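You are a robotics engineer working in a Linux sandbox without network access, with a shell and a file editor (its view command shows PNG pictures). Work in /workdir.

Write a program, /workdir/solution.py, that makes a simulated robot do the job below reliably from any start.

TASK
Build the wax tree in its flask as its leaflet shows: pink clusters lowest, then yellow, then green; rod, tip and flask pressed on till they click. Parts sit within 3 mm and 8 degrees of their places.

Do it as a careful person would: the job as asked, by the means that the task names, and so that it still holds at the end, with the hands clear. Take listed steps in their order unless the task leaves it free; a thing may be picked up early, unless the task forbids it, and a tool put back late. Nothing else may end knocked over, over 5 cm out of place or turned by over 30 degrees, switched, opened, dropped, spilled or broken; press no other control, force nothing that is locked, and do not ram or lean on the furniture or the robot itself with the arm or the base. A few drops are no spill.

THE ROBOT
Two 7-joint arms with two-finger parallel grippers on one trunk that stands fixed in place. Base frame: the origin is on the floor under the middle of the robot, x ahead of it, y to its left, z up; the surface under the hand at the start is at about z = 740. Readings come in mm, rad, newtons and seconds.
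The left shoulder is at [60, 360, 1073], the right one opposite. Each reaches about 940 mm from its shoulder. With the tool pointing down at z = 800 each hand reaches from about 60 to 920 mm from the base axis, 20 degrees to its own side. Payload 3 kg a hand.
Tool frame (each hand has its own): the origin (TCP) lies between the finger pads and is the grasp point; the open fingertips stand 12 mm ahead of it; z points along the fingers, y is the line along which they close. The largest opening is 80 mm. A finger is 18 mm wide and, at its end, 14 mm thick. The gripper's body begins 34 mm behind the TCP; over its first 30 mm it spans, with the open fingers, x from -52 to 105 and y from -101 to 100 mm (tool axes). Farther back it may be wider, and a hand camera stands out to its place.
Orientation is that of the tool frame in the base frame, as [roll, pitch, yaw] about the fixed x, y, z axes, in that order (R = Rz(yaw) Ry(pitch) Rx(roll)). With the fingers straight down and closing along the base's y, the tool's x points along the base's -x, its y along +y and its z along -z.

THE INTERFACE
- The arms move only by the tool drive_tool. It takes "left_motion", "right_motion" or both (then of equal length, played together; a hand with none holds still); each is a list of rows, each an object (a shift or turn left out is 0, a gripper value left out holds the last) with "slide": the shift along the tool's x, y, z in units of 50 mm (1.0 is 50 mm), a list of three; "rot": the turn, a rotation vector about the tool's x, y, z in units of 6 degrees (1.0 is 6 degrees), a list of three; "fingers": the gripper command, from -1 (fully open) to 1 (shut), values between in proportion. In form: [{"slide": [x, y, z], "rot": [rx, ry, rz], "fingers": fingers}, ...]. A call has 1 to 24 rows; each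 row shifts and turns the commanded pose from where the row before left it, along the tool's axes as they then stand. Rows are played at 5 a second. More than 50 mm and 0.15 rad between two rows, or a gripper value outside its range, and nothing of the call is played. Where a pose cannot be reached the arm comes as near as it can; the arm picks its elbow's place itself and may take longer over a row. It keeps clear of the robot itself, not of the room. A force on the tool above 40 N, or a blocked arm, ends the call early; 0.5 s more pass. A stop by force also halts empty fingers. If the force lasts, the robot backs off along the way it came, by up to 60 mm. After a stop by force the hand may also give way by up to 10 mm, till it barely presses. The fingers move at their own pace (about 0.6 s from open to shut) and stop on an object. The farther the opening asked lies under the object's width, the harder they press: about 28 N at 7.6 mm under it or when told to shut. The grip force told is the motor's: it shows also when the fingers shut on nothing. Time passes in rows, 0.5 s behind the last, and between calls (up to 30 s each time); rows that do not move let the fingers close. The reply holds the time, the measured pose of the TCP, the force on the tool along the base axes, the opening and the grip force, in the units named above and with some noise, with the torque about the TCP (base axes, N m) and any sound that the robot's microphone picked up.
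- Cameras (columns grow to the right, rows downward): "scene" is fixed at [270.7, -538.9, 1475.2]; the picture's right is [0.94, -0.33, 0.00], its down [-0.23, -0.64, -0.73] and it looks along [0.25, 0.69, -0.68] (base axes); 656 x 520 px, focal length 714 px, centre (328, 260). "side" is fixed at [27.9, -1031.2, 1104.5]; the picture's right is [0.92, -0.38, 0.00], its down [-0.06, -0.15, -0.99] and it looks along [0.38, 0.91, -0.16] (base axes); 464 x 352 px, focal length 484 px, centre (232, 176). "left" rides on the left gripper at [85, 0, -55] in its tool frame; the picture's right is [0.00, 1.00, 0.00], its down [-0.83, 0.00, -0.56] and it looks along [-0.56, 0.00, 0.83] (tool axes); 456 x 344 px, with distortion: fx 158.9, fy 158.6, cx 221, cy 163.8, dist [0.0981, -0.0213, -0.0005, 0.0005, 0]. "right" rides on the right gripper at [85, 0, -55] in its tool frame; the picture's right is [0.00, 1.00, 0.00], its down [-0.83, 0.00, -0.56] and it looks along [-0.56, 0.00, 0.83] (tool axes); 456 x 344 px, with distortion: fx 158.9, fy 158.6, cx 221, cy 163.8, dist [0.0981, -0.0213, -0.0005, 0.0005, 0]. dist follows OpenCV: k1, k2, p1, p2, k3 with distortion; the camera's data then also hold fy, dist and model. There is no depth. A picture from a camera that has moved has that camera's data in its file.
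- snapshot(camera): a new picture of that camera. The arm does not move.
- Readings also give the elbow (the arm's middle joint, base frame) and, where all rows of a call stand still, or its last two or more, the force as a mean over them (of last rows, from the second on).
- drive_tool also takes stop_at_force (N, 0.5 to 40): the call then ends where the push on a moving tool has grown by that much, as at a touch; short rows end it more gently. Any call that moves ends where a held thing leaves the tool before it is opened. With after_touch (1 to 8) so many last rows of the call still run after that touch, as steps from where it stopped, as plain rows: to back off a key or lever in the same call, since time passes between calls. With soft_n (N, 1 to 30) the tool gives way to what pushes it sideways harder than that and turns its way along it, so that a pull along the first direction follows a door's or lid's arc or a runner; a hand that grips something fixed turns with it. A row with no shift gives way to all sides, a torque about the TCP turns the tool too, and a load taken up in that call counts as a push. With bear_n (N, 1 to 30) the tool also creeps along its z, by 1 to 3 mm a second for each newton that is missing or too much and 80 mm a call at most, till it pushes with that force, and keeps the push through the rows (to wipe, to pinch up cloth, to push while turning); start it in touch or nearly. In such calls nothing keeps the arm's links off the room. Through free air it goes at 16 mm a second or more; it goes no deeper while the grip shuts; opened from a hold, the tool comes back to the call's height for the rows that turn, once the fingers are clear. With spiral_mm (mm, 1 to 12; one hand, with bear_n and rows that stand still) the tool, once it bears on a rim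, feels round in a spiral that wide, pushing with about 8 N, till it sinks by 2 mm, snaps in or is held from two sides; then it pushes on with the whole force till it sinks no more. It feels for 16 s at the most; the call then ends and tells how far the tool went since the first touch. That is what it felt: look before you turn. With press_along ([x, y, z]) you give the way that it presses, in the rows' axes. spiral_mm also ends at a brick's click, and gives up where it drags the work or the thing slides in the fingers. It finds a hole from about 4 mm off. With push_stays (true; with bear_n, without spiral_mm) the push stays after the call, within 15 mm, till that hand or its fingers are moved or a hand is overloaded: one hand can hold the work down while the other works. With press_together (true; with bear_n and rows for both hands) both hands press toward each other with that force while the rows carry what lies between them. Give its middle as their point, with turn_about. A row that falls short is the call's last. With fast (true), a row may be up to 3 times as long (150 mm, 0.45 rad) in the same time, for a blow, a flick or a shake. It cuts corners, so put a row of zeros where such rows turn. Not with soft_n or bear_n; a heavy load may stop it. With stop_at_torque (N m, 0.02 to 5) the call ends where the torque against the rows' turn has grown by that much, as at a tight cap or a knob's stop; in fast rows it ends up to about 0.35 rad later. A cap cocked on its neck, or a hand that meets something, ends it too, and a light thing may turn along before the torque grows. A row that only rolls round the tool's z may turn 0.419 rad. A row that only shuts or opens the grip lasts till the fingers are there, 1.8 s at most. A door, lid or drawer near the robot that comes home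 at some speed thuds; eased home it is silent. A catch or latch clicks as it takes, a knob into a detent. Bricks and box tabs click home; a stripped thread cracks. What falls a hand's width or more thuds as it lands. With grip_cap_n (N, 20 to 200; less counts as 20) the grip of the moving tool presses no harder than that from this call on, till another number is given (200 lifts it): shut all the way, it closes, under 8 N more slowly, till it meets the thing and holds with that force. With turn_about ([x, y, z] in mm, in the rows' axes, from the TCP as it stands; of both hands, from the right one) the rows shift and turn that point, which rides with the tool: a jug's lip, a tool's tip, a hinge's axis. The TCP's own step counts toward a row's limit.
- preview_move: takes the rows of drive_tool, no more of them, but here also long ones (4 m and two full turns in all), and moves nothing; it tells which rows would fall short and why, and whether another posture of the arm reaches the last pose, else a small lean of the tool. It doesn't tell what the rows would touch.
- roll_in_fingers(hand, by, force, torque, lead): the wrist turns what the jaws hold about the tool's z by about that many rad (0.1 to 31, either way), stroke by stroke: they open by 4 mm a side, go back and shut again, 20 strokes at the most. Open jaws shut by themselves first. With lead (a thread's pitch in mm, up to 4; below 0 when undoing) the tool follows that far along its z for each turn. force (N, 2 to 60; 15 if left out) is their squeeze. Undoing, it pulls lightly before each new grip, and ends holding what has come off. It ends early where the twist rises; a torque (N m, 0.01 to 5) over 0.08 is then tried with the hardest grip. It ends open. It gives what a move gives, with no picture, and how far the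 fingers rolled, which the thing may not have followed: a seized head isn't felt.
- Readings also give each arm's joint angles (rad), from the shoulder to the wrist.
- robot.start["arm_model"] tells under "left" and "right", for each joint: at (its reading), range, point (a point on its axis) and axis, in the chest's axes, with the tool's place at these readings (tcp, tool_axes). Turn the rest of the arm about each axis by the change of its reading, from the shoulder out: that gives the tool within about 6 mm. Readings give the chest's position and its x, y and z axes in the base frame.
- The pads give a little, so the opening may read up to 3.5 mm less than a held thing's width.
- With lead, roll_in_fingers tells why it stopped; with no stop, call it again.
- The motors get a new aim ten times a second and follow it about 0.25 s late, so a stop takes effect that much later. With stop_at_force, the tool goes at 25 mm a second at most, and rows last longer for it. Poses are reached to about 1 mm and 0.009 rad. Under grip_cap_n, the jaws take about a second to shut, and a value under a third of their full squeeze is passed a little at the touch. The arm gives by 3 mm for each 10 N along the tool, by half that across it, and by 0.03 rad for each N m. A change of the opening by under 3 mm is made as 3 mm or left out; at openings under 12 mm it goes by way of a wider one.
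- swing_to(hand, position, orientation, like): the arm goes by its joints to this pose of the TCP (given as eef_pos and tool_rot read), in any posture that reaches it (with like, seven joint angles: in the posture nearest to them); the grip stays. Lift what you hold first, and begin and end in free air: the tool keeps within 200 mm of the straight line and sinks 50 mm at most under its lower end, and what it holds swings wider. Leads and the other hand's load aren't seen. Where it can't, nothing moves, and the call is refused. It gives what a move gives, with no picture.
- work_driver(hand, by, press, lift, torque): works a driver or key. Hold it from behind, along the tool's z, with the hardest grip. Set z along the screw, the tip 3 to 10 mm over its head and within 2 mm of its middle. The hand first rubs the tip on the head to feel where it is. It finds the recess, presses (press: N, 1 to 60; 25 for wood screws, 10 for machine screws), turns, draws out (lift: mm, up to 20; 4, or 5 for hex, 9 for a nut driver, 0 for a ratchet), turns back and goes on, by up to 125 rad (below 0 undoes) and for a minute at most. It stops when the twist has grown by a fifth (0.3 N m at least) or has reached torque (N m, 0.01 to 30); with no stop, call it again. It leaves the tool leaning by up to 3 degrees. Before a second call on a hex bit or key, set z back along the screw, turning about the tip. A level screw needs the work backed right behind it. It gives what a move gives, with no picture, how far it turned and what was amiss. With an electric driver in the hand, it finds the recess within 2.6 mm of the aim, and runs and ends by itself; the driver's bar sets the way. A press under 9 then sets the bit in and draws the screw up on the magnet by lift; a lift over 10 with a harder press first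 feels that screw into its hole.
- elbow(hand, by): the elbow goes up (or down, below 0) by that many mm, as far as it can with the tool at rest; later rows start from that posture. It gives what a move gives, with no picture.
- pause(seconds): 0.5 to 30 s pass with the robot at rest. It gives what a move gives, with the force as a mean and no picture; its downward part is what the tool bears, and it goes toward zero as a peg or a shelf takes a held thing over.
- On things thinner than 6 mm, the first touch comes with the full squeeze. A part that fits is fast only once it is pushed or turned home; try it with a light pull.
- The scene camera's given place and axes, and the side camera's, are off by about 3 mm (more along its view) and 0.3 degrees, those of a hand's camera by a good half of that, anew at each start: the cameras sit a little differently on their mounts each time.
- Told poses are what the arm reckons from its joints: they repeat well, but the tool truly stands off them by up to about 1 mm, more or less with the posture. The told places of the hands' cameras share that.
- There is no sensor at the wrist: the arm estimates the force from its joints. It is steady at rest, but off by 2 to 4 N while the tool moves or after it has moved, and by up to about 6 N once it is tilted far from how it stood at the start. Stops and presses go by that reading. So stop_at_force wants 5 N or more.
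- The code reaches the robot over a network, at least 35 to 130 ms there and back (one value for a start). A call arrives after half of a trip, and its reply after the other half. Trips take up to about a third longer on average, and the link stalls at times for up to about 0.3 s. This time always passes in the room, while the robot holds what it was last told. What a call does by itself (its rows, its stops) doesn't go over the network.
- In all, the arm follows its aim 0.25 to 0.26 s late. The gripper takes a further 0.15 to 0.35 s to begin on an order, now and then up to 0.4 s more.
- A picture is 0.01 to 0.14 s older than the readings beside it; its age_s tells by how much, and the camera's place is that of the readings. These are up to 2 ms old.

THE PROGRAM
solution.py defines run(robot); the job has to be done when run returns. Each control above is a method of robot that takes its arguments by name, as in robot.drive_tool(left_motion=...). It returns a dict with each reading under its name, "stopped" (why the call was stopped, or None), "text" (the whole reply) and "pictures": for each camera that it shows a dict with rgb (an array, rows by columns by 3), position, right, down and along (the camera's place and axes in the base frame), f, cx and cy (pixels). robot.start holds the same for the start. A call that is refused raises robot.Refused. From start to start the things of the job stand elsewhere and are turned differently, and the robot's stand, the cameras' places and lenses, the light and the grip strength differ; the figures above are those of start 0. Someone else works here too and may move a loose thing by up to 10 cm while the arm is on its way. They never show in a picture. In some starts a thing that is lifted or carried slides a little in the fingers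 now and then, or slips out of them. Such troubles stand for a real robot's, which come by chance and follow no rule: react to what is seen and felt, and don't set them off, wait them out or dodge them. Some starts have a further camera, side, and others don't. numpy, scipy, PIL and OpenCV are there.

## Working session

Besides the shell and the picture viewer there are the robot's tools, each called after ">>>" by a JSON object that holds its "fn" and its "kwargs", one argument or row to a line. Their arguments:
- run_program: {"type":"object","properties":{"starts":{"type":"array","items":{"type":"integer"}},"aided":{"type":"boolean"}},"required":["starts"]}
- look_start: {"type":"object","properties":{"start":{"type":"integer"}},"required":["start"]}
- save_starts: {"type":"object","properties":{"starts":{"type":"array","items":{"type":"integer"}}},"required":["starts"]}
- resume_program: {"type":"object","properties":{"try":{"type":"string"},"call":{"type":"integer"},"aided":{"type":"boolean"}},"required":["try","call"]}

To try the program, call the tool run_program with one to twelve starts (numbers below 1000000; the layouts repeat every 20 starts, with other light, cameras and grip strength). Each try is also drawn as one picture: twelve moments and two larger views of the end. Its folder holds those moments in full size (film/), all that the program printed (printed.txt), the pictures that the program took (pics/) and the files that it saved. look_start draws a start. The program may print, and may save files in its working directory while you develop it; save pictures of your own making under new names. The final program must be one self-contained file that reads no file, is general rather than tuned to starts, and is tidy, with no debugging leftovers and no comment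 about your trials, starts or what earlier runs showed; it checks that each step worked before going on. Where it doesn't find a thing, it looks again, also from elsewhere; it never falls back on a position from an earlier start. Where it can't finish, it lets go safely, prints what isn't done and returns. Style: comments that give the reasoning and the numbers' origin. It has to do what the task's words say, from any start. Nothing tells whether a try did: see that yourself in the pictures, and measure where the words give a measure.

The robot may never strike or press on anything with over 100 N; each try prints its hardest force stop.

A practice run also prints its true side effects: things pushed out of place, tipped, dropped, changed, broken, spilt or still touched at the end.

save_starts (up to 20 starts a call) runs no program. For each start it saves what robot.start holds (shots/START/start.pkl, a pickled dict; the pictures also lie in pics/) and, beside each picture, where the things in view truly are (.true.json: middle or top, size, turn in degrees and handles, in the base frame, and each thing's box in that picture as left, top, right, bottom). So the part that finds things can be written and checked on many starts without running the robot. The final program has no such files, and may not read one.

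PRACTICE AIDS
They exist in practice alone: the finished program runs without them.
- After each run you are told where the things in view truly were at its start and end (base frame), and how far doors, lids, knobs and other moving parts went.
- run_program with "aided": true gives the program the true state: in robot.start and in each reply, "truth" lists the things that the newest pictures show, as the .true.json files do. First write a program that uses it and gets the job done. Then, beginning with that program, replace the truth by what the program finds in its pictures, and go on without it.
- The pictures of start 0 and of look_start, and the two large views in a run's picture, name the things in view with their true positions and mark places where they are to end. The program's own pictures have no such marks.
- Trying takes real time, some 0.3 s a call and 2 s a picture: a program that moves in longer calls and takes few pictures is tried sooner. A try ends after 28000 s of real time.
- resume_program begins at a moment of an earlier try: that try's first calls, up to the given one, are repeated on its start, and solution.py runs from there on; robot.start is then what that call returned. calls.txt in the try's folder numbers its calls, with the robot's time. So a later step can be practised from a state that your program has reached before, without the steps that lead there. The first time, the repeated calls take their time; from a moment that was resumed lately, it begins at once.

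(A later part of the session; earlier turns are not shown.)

```bash
cd /workdir; ls; wc -l src/*.py
```

```text
__pycache__
dbg72.png
ds.py
e1.py
e2.py
e3.py
e4.py
ed.py
exp.sh
exp022.py
exp_head.py
fitleaf.py
free1.png
free2.png
hist.py
layouts.pkl
lib0.py
lk.py
lk2.py
mk.sh
mont.py
mounts.pkl
pics
rooms.pkl
rooms2.pkl
rs.py
runs
shots
solution.py
sr.py
src
src_037
src_040
src_043
start0
t1.py
t10.py
t11.py
t12.py
t13.py
t14.py
t15.py
t16.py
t17.py
t18.py
t19.py
t2.py
t20.py
t21.py
t22.py
t23.py
t24.py
t25.py
t26.py
t27.py
t28.py
t29.py
t3.py
t4.py
t5.py
t6.py
t7.py
t8.py
t9.py
tb.py
tools.py
truth_all.txt
v
x1.py
x2.py
   74 src/a_head.py
   78 src/b_shapes.py
  281 src/c_vision.py
  154 src/d_room.py
  185 src/e_arm.py
  157 src/f_plan.py
  355 src/g_bench.py
  309 src/h_job.py
  128 src/z_dev.py
 1721 total
```

```bash
cd /workdir; cat src/a_head.py src/b_shapes.py src/c_vision.py
```

```text
"""Builds the wax tree in its flask, in the order of the leaflet.

    1 base   2 rod, pressed in   3 two pink   4 two yellow   5 four green clusters,
    each a quarter turn from the one below   6 tip, pressed on   7 flask, pressed on   8 sleeve

Parts are found by fitting their outlines to the hand camera's pictures. Every grip is chosen from
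many by its clearance from the other things, and every step is looked at before the next begins.
Lengths are in mm and angles in rad, in the base frame unless a comment says otherwise.
"""
import itertools
from typing import NamedTuple

import cv2
import numpy as np
from scipy import ndimage, optimize, stats
from scipy.spatial import ConvexHull, cKDTree
from scipy.spatial.transform import Rotation

TABLE = 740.0                      # height of the table top, given with the robot
UP = np.array([0.0, 0.0, 1.0])
DOWN = np.diag([-1.0, 1.0, -1.0])  # tool axes with the fingers down, closing along the base's y
deg = np.radians


class Unfinished(Exception):
    """The job cannot go on."""


def turn(vector):
    return Rotation.from_rotvec(vector).as_matrix()


def turn_of(matrix):
    return Rotation.from_matrix(matrix).as_rotvec()


def wrap(angle, period=2 * np.pi):
    return (angle + period / 2) % period - period / 2


def pose(position, axes=np.eye(3)):
    frame = np.eye(4)
    frame[:3, :3], frame[:3, 3] = axes, position
    return frame


def shifted(frame, shift):
    return pose(shift) @ frame


def spun(frame, angle, about):
    """The frame turned about the vertical through that point."""
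    return pose(about, turn(angle * UP)) @ shifted(frame, -about)


def place(frame, points):
    return points @ frame[:3, :3].T + frame[:3, 3]


def distance(frame, other):
    return np.linalg.norm((frame - other)[:3, 3])


def angle_between(frame, other):
    return np.linalg.norm(turn_of(frame[:3, :3].T @ other[:3, :3]))


def yaw_of(frame):
    return np.arctan2(frame[1, 0], frame[0, 0])


def hand_axes(yaw, pitch=0.0):
    """Fingers down and turned by yaw; a pitch above 0 leans the hand so that its camera rises."""
    return turn(yaw * UP) @ DOWN @ turn([0, pitch, 0])


# ---------------------------------------------------------------------------------------- shapes
# A shape is a list of convex pieces, each given by its corners. The sizes are measured on the
# parts' coloured outlines. A part's origin is the middle of its foot; a cluster's long axis is its x.

def circle(radius, z, count=20):
    angles = np.arange(count) * 2 * np.pi / count
    return np.stack([radius * np.cos(angles), radius * np.sin(angles), np.full(count, z)], 1)


def cylinder(radius, foot, top, count=20):
    return np.vstack([circle(radius, foot, count), circle(radius, top, count)])


def lathed(profile, count):
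    """A round body from (radius, height) pairs, in short pieces that bend with the lens."""
    return [np.vstack([circle(*low, count), circle(*high, count)])
            for low, high in zip(profile, profile[1:])]


def tube(outer, inner, height, count):
    rings = np.stack([circle(r, z, count) for r in (outer, inner) for z in (0, height)], 1)
    return [np.vstack([rings[i - 1], rings[i]]) for i in range(count)]


def box(xs, ys, zs):
    return np.array(list(itertools.product(xs, ys, zs)), float)


def upright_disc(middle, radius, thickness):
    return cylinder(radius, -thickness / 2, thickness / 2, 12)[:, [0, 2, 1]] + middle


def ball(middle, radius):
    return np.vstack([circle(radius * np.cos(a), radius * np.sin(a), 10)
                      for a in deg([-70, -35, 0, 35, 70])]) + middle


def cluster(pattern, angles):
    """A hub with a fan of like patterns on either side."""
    return tube(8.5, 5.75, 11, 12) + [piece @ turn(deg(side + angle) * UP).T
                                      for side in (0, 180) for angle in angles for piece in pattern]


STALK = box((8, 14), (-0.8, 0.8), (4.7, 6.3))
HOOK = [box((9, 14.2), (-1.2, 1.2), (0.6, 10.7)), box((13, 17.6), (-1.1, 1.1), (1, 4.5)),
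        box((17, 23.5), (-0.2, 0.2), (3.6, 4.2))]
HUB, ROD_LENGTH, FLASK_LENGTH, FLASK_RADIUS = 11.0, 111.0, 126.0, 30.0
CLUSTERS = ('pink', 'yellow', 'green')
SHAPES = {
    'pink': cluster([STALK, ball([17.6, 0, 6], 5.8)], (-31, 0, 31)),
    'yellow': cluster([STALK, upright_disc([17.4, 0, 6.1], 4.6, 2.7)], (-35, -11.7, 11.7, 35)),
    'green': cluster(HOOK, (-36.5, -18.2, 0, 18.2, 36.5)),
    'base': [cylinder(36.6, 2.2, 14.8, 32)],
    'rod': [cylinder(4.5, 0, 10, 12), cylinder(7.3, 10, 15.3)]      # stub and collar
    + lathed([(4.85, z) for z in [*np.arange(14, 103, HUB), 107.5]] + [(3.5, ROD_LENGTH)], 12),
    'tip': [cylinder(8.2, 0, 12.3)],
    'flask': lathed([(FLASK_RADIUS, z) for z in np.linspace(0, FLASK_LENGTH, 10)], 28),
    'sleeve': tube(32.3, 28.8, 34, 24),
    # A flask that stands mirrors the table. All that shows of it is its bright upper rim.
    'rim': [piece + (FLASK_LENGTH - 0.3) * UP for piece in tube(FLASK_RADIUS, 28, 0.3, 36)],
}


def finger_shape(opening):
    """The two fingers in the tool's axes: a pad, and an arm that slopes out to the body."""
    finger = [box((-9, 9), (0, 14), (-6, 12)),
              np.vstack([box((-9, 9), (1, 15), (-4,)), box((-11, 11), (8, 27), (-34,))])]
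    return [(piece + [0, opening / 2, 0]) * [1, side, 1] for piece in finger for side in (1, -1)]


BODY = [np.vstack([box((-18, 18), (-102, 102), (-34,)), box((-31, 31), (-102, 102), (-80, -100))]),
        box((-52, -28), (-15, 15), (-82, -45)),                                  # plug
        box((74, 110), (-18, 18), (-82, -46)),                                   # camera
        np.vstack([box((25,), (-9, 9), (-99, -91)), box((80,), (-9, 9), (-74, -66))]),  # its stalk
        box((-30, 30), (0, 90), (-150, -110)),                                   # wrist socket
        cylinder(48, -265, -100, 8)]                                             # wrist


# ---------------------------------------------------------------------------------------- vision
# Colours are told by their tint against the table's: (log red/green, log blue/green) less that of
# the table in the same picture, which takes out the light and the camera's cast. For each wax or
# rubber colour: the range of the tint's direction in degrees, and the strengths over which a pixel
# goes from table to part. Measured tints: pink (0.7, 0), red (1.35, -0.3), orange (1, -1),
# yellow (0.45, -1.3), green (-0.55, -0.7), and GREY for steel, black rubber and the walls.
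TINTS = {'pink': (-25, 25, 0.25, 0.6), 'rod': (-30, 10, 0.4, 1.0), 'tip': (-30, 10, 0.4, 1.0),
         'sleeve': (-56, -32, 0.45, 0.95), 'yellow': (-92, -54, 0.35, 0.9),
         'green': (-165, -102, 0.15, 0.65)}
GREY = np.array([0.26, -0.22])
ALIKE = [{'pink', 'rod', 'tip'}, {'base', 'flask'}]    # too near in tint to be told apart at an edge


def ramp(value, low, high):
    return np.clip((value - low) / (high - low), 0, 1).astype(np.float32)


class Part:
    """A part of the kit and where it is. state: 'loose', 'held' or 'built'."""

    def __init__(self, kind, frame, shape=None):
        self.kind, self.frame, self.state = kind, frame, 'loose'
        self.own_shape = shape

    @property
    def shape(self):
        """The pieces that can be seen: a rod that stands has its stub in a hole."""
        stands = self.kind == 'rod' and self.state != 'held' and self.frame[2, 2] > 0.7
        return self.own_shape or SHAPES[self.kind][int(stands):]

    def lies(self):
        return abs(self.frame[2, 2]) < 0.5

    def outline(self):
        """A copy to fit to pictures."""
        if self.kind == 'flask' and not self.lies():
            return Part('rim', self.frame)
        return Part(self.kind, self.frame, self.shape)

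    def pieces(self):
        return [place(self.frame, piece) for piece in self.shape]

    def corners(self):
        return place(self.frame, np.vstack(self.shape))

    def middle(self):
        own = np.vstack(self.shape)
        return place(self.frame, (own.min(0) + own.max(0)) / 2)


class View:
    """One picture of a hand camera, with the fingers masked."""

    def __init__(self, picture, tool, opening, mount):
        self.picture, self.masks, self.scenery = picture, {}, {}
        self.size = np.array(picture['rgb'].shape[1::-1])
        self.remount(mount)
        hand = [place(tool, piece) for piece in finger_shape(opening)]
        self.open = cv2.dilate(self.draw(hand), np.ones((5, 5))) == 0
        palm = self.project(place(tool, box((18,), (-100, -50, 0, 50, 100), (-34,))))
        self.open[int(palm[:, 1].min()) - 6:] = False

        # The table is the commonest bluish tint among what lies below the camera.
        logs = np.log(picture['rgb'].astype(np.float32) + 4)
        tint, shade = logs[..., [0, 2]] - logs[..., 1:2], logs.mean(2)
        bluish = self.open & (tint[..., 1] - tint[..., 0] > 0.12) & (tint[..., 1] > 0.02)
        bluish = bluish if bluish.any() else self.open
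        counts, us, vs = np.histogram2d(*tint[bluish].T, bins=60, range=[[-0.8, 0.4], [-0.4, 0.8]])
        i, j = np.unravel_index(ndimage.gaussian_filter(counts, 1).argmax(), counts.shape)
        table = self.open & (np.linalg.norm(tint - [us[i] + 0.01, vs[j] + 0.01], axis=2) < 0.08)
        table = table if table.any() else bluish
        self.tint = tint - np.median(tint[table], axis=0)
        self.shade = shade - np.median(shade[table])

    def remount(self, mount):
        """mount: the camera's shift and turn from its told place, in its own axes."""
        told = np.array([self.picture[name] for name in ('right', 'down', 'along')], float)
        self.position = np.asarray(self.picture['position']) + mount[:3] @ told
        self.axes = turn(mount[3:]) @ told

    def project(self, points):
        camera = self.picture
        local = (points - self.position) @ self.axes.T
        # What lies far outside the picture is drawn in to where the lens model still holds.
        depth = np.maximum(local[..., 2], np.hypot(local[..., 0], local[..., 1]) / 1.9 + 1e-6)
        x, y = local[..., 0] / depth, local[..., 1] / depth
        k1, k2, p1, p2, k3 = camera.get('dist', np.zeros(5))
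        rr = x * x + y * y
        gain = 1 + rr * (k1 + rr * (k2 + rr * k3))
        x, y = (x * gain + 2 * p1 * x * y + p2 * (rr + 2 * x * x),
                y * gain + p1 * (rr + 2 * y * y) + 2 * p2 * x * y)
        return np.stack([camera['f'] * x + camera['cx'],
                         camera.get('fy', camera['f']) * y + camera['cy']], -1)

    def draw(self, pieces, corner=(0, 0), size=None, fine=1):
        """How far the pieces cover each pixel of a window, drawn `fine` times finer."""
        width, height = self.size if size is None else size
        canvas = np.zeros((height * fine, width * fine), np.uint8)
        if pieces:
            pixels = (self.project(np.vstack(pieces)) - corner + 0.5) * fine - 0.5
            pixels = np.round(pixels * 16).astype(np.int32)
            for piece in np.split(pixels, np.cumsum([len(piece) for piece in pieces])[:-1]):
                cv2.fillConvexPoly(canvas, cv2.convexHull(piece), 255, shift=4)
        canvas = cv2.resize(canvas, (int(width), int(height)), interpolation=cv2.INTER_AREA)
        return canvas.astype(np.float32) / 255

    def mask(self, kind):
        """For each pixel, from 0 to 1, how far it has the colour of that kind of part."""
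        if kind not in self.masks:
            strength = np.linalg.norm(self.tint, axis=2)
            if kind in TINTS:
                first, last, low, high = TINTS[kind]
                hue = np.degrees(np.arctan2(self.tint[..., 1], self.tint[..., 0]))
                mask = ramp(strength, low, high) * ramp(np.minimum(hue - first, last - hue), -2, 3)
                if kind == 'pink':      # red is a stronger pink that leans to yellow
                    mask *= 1 - ramp(strength, 0.9, 1.1) * ramp(hue, -4, -8)
            elif kind == 'rim':
                ridge = cv2.morphologyEx(self.shade, cv2.MORPH_TOPHAT, np.ones((9, 9)))
                mask = ramp(ridge, 0.15, 0.45) * ramp(np.linalg.norm(self.tint - GREY, axis=2), 0.4, 0.3)
            elif kind == 'table':
                mask = ramp(strength, 0.16, 0.08)
            else:
                grey = ramp(np.linalg.norm(self.tint - GREY, axis=2), 0.27, 0.13)
                mask = grey * ramp(self.shade, -0.15, -0.4) if kind == 'base' else grey
            self.masks[kind] = mask * self.open
        return self.masks[kind]

    def sample(self, image, points):
        """The image's values where the points show; 0 outside of it."""
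        pixels = self.project(points)
        return ndimage.map_coordinates(image.astype(np.float32),
                                       [pixels[..., 1], pixels[..., 0]], order=1)


class Window:
    """The piece of a view round one part, without what may hide the part or be taken for it."""

    def __init__(self, view, part, others, reach):
        self.view, self.shape = view, part.shape
        corners = part.corners()
        pixels = view.project(corners)
        self.scale = view.picture['f'] / np.linalg.norm(part.middle() - view.position)   # px a mm
        border = reach * self.scale + 4
        self.corner = np.clip(pixels.min(0) - border, 0, view.size - 2).astype(int)
        end = np.clip(pixels.max(0) + border, self.corner + 2, view.size).astype(int)
        self.size = end - self.corner
        self.fine = int(np.clip(320 // self.size.max(), 2, 5))
        alike = next((kinds for kinds in ALIKE if part.kind in kinds), {part.kind})
        # Its like on the tree overlap it too much to be masked, so they are drawn with it.
        kin = [other for other in others if other is not part and other.kind == part.kind
               and other.state == 'built' and other.kind in CLUSTERS]
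        hiding = [piece for other in others if other is not part and other not in kin
                  and (other.kind in alike or other.corners()[:, 2].max() > corners[:, 2].min() + 3)
                  for piece in other.pieces()]
        hiding += view.scenery.get(part.kind, [])
        area = np.s_[self.corner[1]:end[1], self.corner[0]:end[0]]
        hidden = cv2.dilate(view.draw(hiding, self.corner, self.size), np.ones((5, 5))) > 0
        self.known = (view.open[area] & ~hidden).astype(np.float32)
        self.colour = view.mask(part.kind)[area] * self.known
        whole = np.ptp(pixels, axis=0).prod()
        framed = np.ptp(np.clip(pixels, 0, view.size), axis=0).prod() / max(whole, 1)
        alone = view.draw(part.pieces(), self.corner, self.size, self.fine)
        self.seen = framed * (alone * self.known).sum() / max(alone.sum(), 1)
        self.kin = view.draw([piece for other in kin for piece in other.pieces()],
                             self.corner, self.size, self.fine)

    def drawn(self, frame):
        pieces = [place(frame, piece) for piece in self.shape]
        return np.maximum(self.view.draw(pieces, self.corner, self.size, self.fine), self.kin)

    def misfit(self, frame, blur):
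        return cv2.GaussianBlur(self.drawn(frame) * self.known - self.colour, (0, 0), blur).ravel()

    def overlap(self, frame):
        """Common area of outline and colour over their mean area: 1 for a perfect fit."""
        drawn, colour = (cv2.GaussianBlur(image, (0, 0), 1.0)
                         for image in (self.drawn(frame) * self.known, self.colour))
        return 2 * np.minimum(drawn, colour).sum() / max(drawn.sum() + colour.sum(), 1)


def fit(part, views, others, free='xyw', reach=6.0):
    """Moves the part till its outline covers its colour in the views. Returns the overlap,
    or None where no view shows enough of it.

    free: x, y, z for shifts along and u, v, w for turns about the base axes.
    reach: about how far the part may be off.
    """
    windows = [Window(view, part, others, reach) for view in views]
    windows = [window for window in windows if window.seen > 0.3]
    if not windows:
        return None
    scale = max(window.scale for window in windows)
    middle, radius = part.middle(), np.ptp(part.corners(), axis=0).max() / 2
    # A step of one unit moves the outline by about half a pixel.
    units = np.diag([1, 1, 1, 1 / radius, 1 / radius, 1 / radius]) * 0.5 / scale
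    units = units[['xyzuvw'.index(name) for name in free]]

    def moved(steps):
        change = steps @ units
        return pose(middle + change[:3], turn(change[3:])) @ shifted(part.frame, -middle)

    def misfit(steps, blur):
        return np.concatenate([window.misfit(moved(steps), blur) for window in windows])

    steps = np.zeros(len(free))
    for blur in (max(1.5, reach * scale / 2), 1.0):       # Gauss-Newton, blurred at first
        for _ in range(6):
            rest = misfit(steps, blur)
            slopes = np.stack([misfit(steps + unit, blur) - misfit(steps - unit, blur)
                               for unit in np.eye(len(free))], 1) / 2
            normal = slopes.T @ slopes
            step = np.linalg.solve(normal + np.eye(len(free)) * (1e-3 * normal.max() + 1e-6),
                                   -slopes.T @ rest)
            steps += np.clip(step, -4 * blur, 4 * blur)
            if np.abs(step).max() < 0.15 * blur:
                break
    part.frame = moved(steps)
    return float(np.average([window.overlap(part.frame) for window in windows],
                            weights=[window.seen * window.scale for window in windows]))


# For each cluster seen from above: the ring in which its patterns show as spokes, and differences
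# of red, green and blue that are all above 0 for its colour alone.
SPOKES = {'pink': ((18, 23), [(1, -1, 0), (0, -0.7, 1)]), 'yellow': ((18, 23), [(0, 1, -1), (1, 0, -1)]),
          'green': ((15, 24), [(-1, 1, 0), (0, 1, -1)])}


def match_turns(part, view, others, play):
    """How well a view down the rod agrees with that cluster turned by each of -90 to 89 degrees,
    how well it agrees with the cluster not being there, and how far off its place the cluster
    seems to be. That is tried up to `play` mm each way: 1 mm off, the spokes no longer match."""
    radii, mixes = SPOKES[part.kind]
    ring = place(part.frame, np.stack([circle(radius, 5, 360) for radius in np.linspace(*radii, 10)]))

    def cover(other):
        return view.sample(view.draw(other.pieces(), fine=3), ring)

    def spokes(image):
        image = ndimage.gaussian_filter1d(image, 1.2, mode='wrap')
        pattern = ((image - np.average(image, 1, known + 1e-6)[:, None]) * known).ravel()
        return pattern / (np.linalg.norm(pattern) + 1e-9)

    known, kin = view.sample(view.open, ring), np.zeros(ring.shape[:2])
    for other in others:
        levels = (other.corners()[:, 2].max() - part.corners()[:, 2].max()) / HUB
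        if other.kind == part.kind and other is not part:
            kin = np.maximum(kin, cover(other) * 1.6 ** levels)     # each lies in the shade of the next
        elif levels > 0.5:
            known *= ndimage.minimum_filter1d(1 - cover(other), 5, mode='wrap')
    colour = np.maximum((view.picture['rgb'] @ np.transpose(mixes)).min(2), 0)
    steps = np.arange(-play, play + 0.1, 0.5)
    shifts = box(steps, steps, (0,))
    seen = np.array([spokes(view.sample(colour, ring + shift)) for shift in shifts])
    own = np.maximum(cover(part), np.roll(cover(part), 180, 1))
    matches = np.array([seen @ spokes(np.maximum(np.roll(own, angle, 1), kin)) for angle in range(-90, 90)])
    return matches.max(1), (seen @ spokes(kin)).max(), shifts[matches.max(0).argmax()]


def calibrate(views, parts):
    """The camera's offset on its mount: that which makes the views agree on the small parts."""
    marks = [part for part in parts if part.kind in ('pink', 'yellow', 'green', 'tip')]
    sightings = []
    for view, (index, mark) in itertools.product(views, enumerate(marks)):
        probe = Part(mark.kind, mark.frame)
        others = [part for part in parts if part is not mark]
        if Window(view, probe, others, 0).seen > 0.95 and fit(probe, [view], others, 'xy') > 0.6:
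            sightings.append((view, index, view.project(probe.middle())))
    middles = np.array([mark.middle() for mark in marks])

    def misfit(values):
        for view in views:
            view.remount(values[:6])
        points = middles + np.pad(values[6:].reshape(-1, 2), ((0, 0), (0, 1)))
        errors = [(view.project(points[index]) - pixel) / 0.3 for view, index, pixel in sightings]
        # The mount is told to be off by some 2 mm and 0.2 degrees.
        return np.concatenate(errors + [values[:3] / 2, values[3:6] / deg(0.3), values[6:] / 10])

    return optimize.least_squares(misfit, np.zeros(6 + 2 * len(marks)), loss='soft_l1',
                                  x_scale='jac').x[:6]
```

```bash
cd /workdir; cat src/d_room.py src/e_arm.py
```

```text
# ------------------------------------------------------------------------------------------ room
CELL = 5.0
GRID = np.stack(np.meshgrid(np.arange(150, 1150, CELL), np.arange(-550, 800, CELL), [0.0],
                            indexing='ij'), -1)[:, :, 0]
LEAFLET_LEAN = 0.543            # the leaflets stand like tents, 265 high, their faces leaning 144 back
LEAFLET_WIDTH = 420.0
KIT_WIDTH = 800.0               # this kit lies within that of the table's left end; another follows


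class Room:
    """What stays where it is: the table's edges, the wall, the leaflets and other people's things."""

    def __init__(self, views):
        ground = GRID + TABLE * UP
        free = np.max([view.sample(view.mask('table'), ground) for view in views], axis=0) > 0.5
        xs, ys = GRID[:, 0, 0], GRID[0, :, 1]
        rows = np.flatnonzero(free[:, (ys > 0) & (ys < 400)].mean(1) > 0.5)
        if len(rows) < 40:
            raise Unfinished('the table is not in view')
        self.front = xs[rows[0]]
        self.left = ys[np.flatnonzero(free[rows[5]:rows[35]].mean(0) > 0.5)[-1]]
        self.wall = self.left + 15      # the table stands that far off the wall

        # The other kit's leaflet begins where the table is hidden for a depth of 100.
        ahead = ndimage.maximum_filter1d(free[:, ys < self.left - KIT_WIDTH].mean(1), 21, origin=-10)
        self.back = xs[rows[35] + np.argmax(ahead[rows[35]:] < 0.3)] - CELL

        # This kit's leaflet may stand nearer and askew. It hides over half of a band of 700.
        band = (ys < self.left) & (ys > self.left - 700)
        foot = rows[35] + np.argmax(free[rows[35]:, band].mean(1) < 0.55)
        strip = free[foot - 7:foot + 7, band]
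        edge = strip[0] & ~strip[-1]
        across, depth = ys[band][edge], xs[foot - 7] + CELL * (strip[:, edge].sum(0) - 0.5)
        skew, start = stats.theilslopes(depth, across, method='joint')[:2]
        hidden = 1.0 * (~free[foot + 8] & (ys < self.left))
        middle = ys[ndimage.uniform_filter1d(hidden, int(LEAFLET_WIDTH / CELL))[band].argmax() + band.argmax()]
        self.leaflet = pose([start + skew * middle, middle, TABLE], turn(-skew * UP))
        self.things = np.zeros((0, 3))

    def gap(self, points):
        """How far the hull of these points stays from the wall and the leaflets."""
        face = np.array([-1, 0, LEAFLET_LEAN]) / np.hypot(1, LEAFLET_LEAN)
        local = place(np.linalg.inv(self.leaflet), points)
        # It is enough that one of the planes through the leaflet's slanting edges lies between.
        leaflet = max((np.cos(a) * local @ face + np.sin(a) * local[:, 1]).min()
                      - abs(np.sin(a)) * (LEAFLET_WIDTH / 2 + 10) for a in deg(np.arange(-90, 91, 30)))
        return min(leaflet, ((points - [self.back, 0, TABLE]) @ face).min(), self.wall - points[:, 1].max())

    def inside(self, points, margin=0.0):
        """Whether the points are over the open table, by that margin."""
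        x, y, local = points[..., 0], points[..., 1], place(np.linalg.inv(self.leaflet), points)
        beside = np.maximum(-local[..., 0], abs(local[..., 1]) - LEAFLET_WIDTH / 2)
        return np.min([x - self.front, self.back - x, self.left - y, beside], axis=0) > margin

    def scenery(self):
        """For each kind of part, tiles that cover what else has its colour:
        the wall and the leaflets are grey, and the floor is green."""
        ys = np.arange(-900, self.left + 300, 50)
        back = [box((self.back - 4, self.back + 200), (y - 25, y + 25), (TABLE,)) for y in ys]
        left = [box((x - 25, x + 25), (self.left, self.left + 150), (TABLE,))
                for x in np.arange(self.front, 1100, 50)]
        front = [box((x - 100, x), (y - 25, y + 25), (TABLE,)) for y in ys
                 for x in self.front + 3 - np.arange(0, 400, 100)]
        face = self.leaflet @ pose([-4, 0, 0], turn([0, np.arctan(LEAFLET_LEAN), 0]))
        leaflet = [place(face, box((0,), (y, y + 55), (z, z + 75)))
                   for y in np.arange(-220, 220, 55) for z in np.arange(0, 300, 75)]
        return {'base': back + left + leaflet, 'flask': back + left + leaflet, 'green': front}

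    def map_things(self, views, parts):
        """The tops of all that is neither table nor kit: columns end where a view sees past them."""
        kit = [cv2.dilate(view.draw([part.corners() for part in parts]), np.ones((7, 7))) > 0 for view in views]
        columns = GRID[self.inside(GRID, 30)] + TABLE * UP
        tops = []
        for height in np.arange(2, 200, 6):
            points = columns + height * UP
            past = np.max([view.sample(view.mask('table'), points) for view in views], axis=0)
            strange = np.sum([view.sample(view.open & ~known, points)
                              for view, known in zip(views, kit)], axis=0)
            solid = (past < 0.5) & (strange > 1.5)
            if height > 2:
                tops.append(points[~solid] - 3 * UP)
            columns = columns[solid]
        self.things = np.vstack(tops + [columns + 200 * UP])


LYING = {'flask': pose([-FLASK_LENGTH / 2, 0, FLASK_RADIUS], turn([0, np.pi / 2, 0])),
         'rod': pose([-ROD_LENGTH / 2, 0, 8.9], turn([0, deg(92), 0]))}      # propped on its collar
# The ways in which each kind may rest on the table, the usual one first: its frame about the spot,
# the heights at which its colour shows there, about how far that spreads, and the least overlap of
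# a find. True finds give 0.7 to 0.95; the other kit's grey plate gives a lying flask up to 0.8.
RESTS = {**dict.fromkeys(CLUSTERS, [(np.eye(4), (6,), 14, 0.55)]),
         'base': [(np.eye(4), (6,), 28, 0.7)],
         'tip': [(np.eye(4), (8,), 6, 0.55)],
         'sleeve': [(np.eye(4), (17,), 32, 0.55)],
         'rod': [(pose(10 * UP), (35, 55, 75, 95, 115), 4, 0.55),      # its holder's floor is 10 thick
                 (LYING['rod'], (5,), 30, 0.6)],
         'flask': [(LYING['flask'], (FLASK_RADIUS,), 24, 0.83), (np.eye(4), (FLASK_LENGTH,), 40, 0.5)]}


def candidates(kind, heights, spread, views, room):
    """Places on the table where the views agree on the colour of that kind, the best first."""
    colour, shown = (sum(view.sample(image(view), GRID + (TABLE + height) * UP)
                         for view in views for height in heights)
                     for image in (lambda view: view.mask(kind), lambda view: view.open))
    area = room.inside(GRID, 5) & (GRID[..., 1] > room.left - KIT_WIDTH)
    agreed = np.where(room.inside(GRID), colour / np.maximum(shown, 1), 0)
    score = ndimage.gaussian_filter(agreed, 0.6 * spread / CELL)
    if kind == 'rim':
        ring = np.abs(np.hypot(*np.mgrid[-7:8, -7:8]) * CELL - FLASK_RADIUS + 1) < 3
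        score = 3 * (ndimage.correlate(agreed, ring / ring.sum()) - score)
    peaks = area & (score == ndimage.maximum_filter(score, 7)) & (score > 0.12)
    return GRID[peaks][np.argsort(-score[peaks])] + TABLE * UP


def free_axes(part):
    """What a fit can tell of a part on the table: a round part that stands has no turn to it."""
    return 'xyw' if part.kind in CLUSTERS or part.lies() else 'xy'


def fit_at(part, spot, views, others):
    """Fits the part, whose frame is given about the spot. Returns the mean overlap."""
    yaws = deg(np.arange(0, 180, 22.5)) if 'w' in free_axes(part) else [0]
    frames = [pose(spot, turn(yaw * UP)) @ part.frame for yaw in yaws]
    part.frame = frames[0]
    windows = [Window(view, part, others, 70 if part.lies() else 15) for view in views]
    part.frame = max(frames, key=lambda frame: sum(window.overlap(frame) for window in windows))
    fit(part, views, others, free_axes(part), 12)
    if part.kind == 'rod' and part.lies():      # only its collar tells which end is which
        ends = [Part('rod', part.frame), Part('rod', spun(part.frame, np.pi, part.middle()))]
        part.frame = max(ends, key=lambda end: fit(end, views, others, 'xyw', 3) or 0).frame
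    windows = [Window(view, part, others, 12) for view in views]
    overlaps = [window.overlap(part.frame) for window in windows if window.seen > 0.55]
    return np.mean(overlaps) if len(overlaps) > 1 else 0


def find(kind, count, views, room, others):
    """Up to `count` parts of that kind, the best fits first."""
    parts = []
    for rest, heights, spread, least in RESTS[kind]:
        found = []
        shows = Part(kind, rest).outline().kind
        for spot in candidates(shows, heights, spread, views, room)[:count + 3]:
            probe = Part(kind, rest).outline()
            overlap = fit_at(probe, spot, views, others)
            if overlap > least and room.inside(probe.middle(), 5):
                found.append((overlap, Part(kind, probe.frame)))
        for _, part in sorted(found, key=lambda entry: -entry[0]):
            if all(np.linalg.norm(part.middle() - other.middle()) > 20 for other in parts):
                parts.append(part)
        if parts:
            break
    return parts[:count]


# ------------------------------------------------------------------------------------------- arm
class Retry(Exception):
    """Something is not as it was thought to be: look round again and begin the step anew."""


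class Arm:
    """One arm: its kinematics, its moves, its jaws and what they hold."""

    def __init__(self, robot, side):
        self.robot, self.side = robot, side
        model = robot.start['arm_model'][side]
        chest = pose(robot.start['chest position'], np.transpose(robot.start['chest axes']))
        self.zero, self.limits = np.array(model['at']), np.array(model['range'])
        self.axes = np.array(model['axis']) @ chest[:3, :3].T
        self.axes /= np.linalg.norm(self.axes, axis=1, keepdims=True)
        self.pivots = place(chest, np.array(model['point']))
        self.zero_tool = chest @ pose(model['tcp'], Rotation.from_matrix(
            np.transpose(model['tool_axes'])).as_matrix())
        self.mount = np.zeros(6)    # the camera's offset, see calibrate()
        self.wall = np.inf          # y of the wall on the left
        self.load = {}              # held part -> its frame in the tool's axes
        self.clicked = False
        self.taken = None           # the tool's pose and the opening when the load was taken
        self.read(robot.start)

    def links(self, joints):
        """How each link has moved from where the arm's model has it."""
        frames, frame = [], np.eye(4)
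        for axes, pivot in zip(turn(self.axes * (joints - self.zero)[:, None]), self.pivots):
            frame = frame @ pose(pivot - axes @ pivot, axes)
            frames.append(frame)
        return frames

    def tool_at(self, joints):
        return self.links(joints)[-1] @ self.zero_tool

    def forearm(self, joints):
        """Middles of balls of 55 that hold the forearm's ends, both of which bulge to its left."""
        links = self.links(joints)
        return np.vstack([place(links[3], self.pivots[3] + np.outer([0, 85], self.axes[3])),
                          place(links[4], self.pivots[5] + np.outer([0, 80], self.axes[5]))])

    def slack(self, joints):
        """How far the nearest joint is from the end of its useful range.
        The arm is stretched at an elbow of 0.47; with the forearm rolled far it moves badly."""
        return min(*(joints - self.limits[:, 0] - 0.05), *(self.limits[:, 1] - joints - 0.05),
                   joints[3] - 0.52, 1.56 - abs(joints[4]))

    def reach(self, tool, joints, fixed=None):
        """Moves all joints but the fixed one as little as may be till the tool has that pose.
        Returns them, or None where the pose is out of reach."""
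        joints = joints.copy()
        for _ in range(40):
            links = np.array(self.links(joints))
            now = links[-1] @ self.zero_tool
            error = np.append((tool - now)[:3, 3] / 300, turn_of(tool[:3, :3] @ now[:3, :3].T))
            if np.abs(error).max() < 3e-4:
                return joints if self.slack(joints) > 0 else None
            axes = np.einsum('ijk,ik->ij', links[:, :3, :3], self.axes)
            levers = now[:3, 3] - np.einsum('ijk,ik->ij', links[:, :3, :3], self.pivots) - links[:, :3, 3]
            slopes = np.hstack([np.cross(axes, levers) / 300, axes]) * (np.arange(7) != fixed)[:, None]
            step = np.linalg.solve(slopes @ slopes.T + 1e-3 * np.eye(7), slopes @ error)
            joints += step / max(1, np.abs(step).max() / 0.4)
        return None

    def solve(self, tool):
        """Joint angles for the tool's pose with the elbow straight up, or None if out of reach."""
        offset = tool[:3, 3] - self.pivots[0]
        bearing = np.arctan2(offset[1], offset[0])
        middle = self.limits[6].mean()
        roll = wrap(np.arctan2(-tool[0, 1], tool[1, 1]) - bearing - middle) + middle
        joints = self.reach(tool, np.array([-bearing, 0.4, 0, 1.9, 0, 0.9, roll]), fixed=2)
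        lack = 0 if joints is None else self.forearm(joints)[:, 1].max() + 80 - self.wall
        if lack > 0:
            # Near the wall the elbow swings inward, which turns the bulge back by 110 mm a rad.
            swung = joints + np.array([1.0, 0.2, -1.0, 0, 0, 0, -min(lack / 110, 0.6)])
            swung = self.reach(tool, swung, fixed=6)
            joints = joints if swung is None else swung
        return joints

    def read(self, reply):
        axes = Rotation.from_euler('xyz', reply[self.side + '_tool_rot']).as_matrix()
        self.tool = pose(reply[self.side + '_eef_pos'], axes)
        self.joints = np.array(reply[self.side + '_joint angles'])
        self.opening = reply[self.side + '_gripper_width']
        self.squeeze = reply[self.side + '_grip_force']
        self.clicked |= any(line.startswith('heard') and ('snap' in line or 'click' in line)
                            for line in reply['text'].splitlines())
        for part, hold in self.load.items():
            part.frame = self.tool @ hold
        return reply['stopped']

    def carrying(self, frame, height=0.0):
        """The tool's pose that has the held part at that frame, or that much over it."""
        hold, = self.load.values()
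        return shifted(frame @ np.linalg.inv(hold), height * UP)

    def drive(self, rows, **options):
        """Plays the rows; returns why they were stopped, or None."""
        for first in range(0, len(rows), 24):
            motion = {self.side + '_motion': rows[first:first + 24]}
            stopped = self.read(self.robot.drive_tool(**motion, **options))
            if stopped:
                return stopped
        return None

    def slide(self, target, pace=20.0, **options):
        """Goes straight to the pose, `pace` mm a row, and comes to rest there.

        The rows are reckoned from the measured pose, so a second slide takes out what the first
        one left. Returns why the move was stopped, or None.
        """
        shift, axes = (target - self.tool)[:3, 3], self.tool[:3, :3]
        swing = turn_of(axes.T @ target[:3, :3])
        count = int(np.ceil(max(np.linalg.norm(shift) / pace, np.linalg.norm(swing) / 0.1, 1)))
        rows = [{'slide': ((axes @ turn(swing * i / count)).T @ shift / count / 50).tolist(),
                 'rot': (swing / count / deg(6)).tolist()} for i in range(count)]
        return self.drive(rows + [{}], **options)

    def go(self, target, pace=20.0, within=3.0, **options):
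        """A slide that has to end within that many mm of the pose."""
        for _ in range(4):
            stopped = self.slide(target, pace, **options)
            if stopped:
                raise Retry(stopped)
            miss = distance(target, self.tool)
            if max(miss, 60 * angle_between(target, self.tool)) < within:
                return
        if miss > within + 1.5:
            raise Retry(f'the {self.side} hand stays {miss:.0f} mm short of its aim')

    def swing(self, joints):
        """Goes by the joints, which unlike rows leaves the elbow where it was planned."""
        target = self.tool_at(joints)
        try:
            stopped = self.read(self.robot.swing_to(
                hand=self.side, position=target[:3, 3].tolist(), like=joints.tolist(),
                orientation=Rotation.from_matrix(target[:3, :3]).as_euler('xyz').tolist()))
        except self.robot.Refused:
            stopped = None
            for between in np.linspace(self.joints, joints, 5)[1:]:
                stopped = stopped or self.slide(self.tool_at(between), 30)
        if stopped:
            raise Retry(stopped)

    def push_home(self):
        """Presses down ever harder till there is a click. Returns whether there was one.

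        Push fits take 5 to 25 N, and the arm's estimate of its force is off by up to 6 N.
        """
        down = (-UP @ self.tool[:3, :3]).tolist()
        for force in (12, 18, 24, 30):
            if not self.clicked:
                self.drive([{}] * 6, bear_n=force, press_along=down)
        if not self.clicked:
            self.slide(shifted(self.tool, -14 * UP), 1, stop_at_force=36)
        return self.clicked

    def jaws(self, opening):
        row = {'fingers': float(np.clip(1 - opening / 40, -1, 1))}
        if self.drive([row]):       # a stop may have halted the fingers
            self.drive([row])

    def clamp(self, width, soft):
        """Grips with the full force, or a soft thing by 8 mm. Returns whether the jaws met it."""
        self.jaws(width - 8 if soft else 0)
        return self.squeeze > 5 and max(width - (7 if soft else 4), 2) < self.opening < width + 2

    def pinch(self, width):
        """Grips wax with 1 to 4 N. Returns whether the jaws met it.

        Wax cracks under the 20 N that come once the opening asked is 1 mm under its width. The
        jaws' least step is 3 mm, though, and is made for an order of 2: so from 2 mm over the
        width an order for just the width takes them in by that 1 mm without asking for it.
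        """
        for attempt in range(4):
            self.jaws(width + 2.0 - 0.4 * attempt)
            if self.squeeze < 1.0:
                self.jaws(max(self.opening - 2.2, width - 0.7 - 0.3 * attempt))
            if self.squeeze >= 0.7:
                return True
            self.jaws(width + 6)
        return False
```

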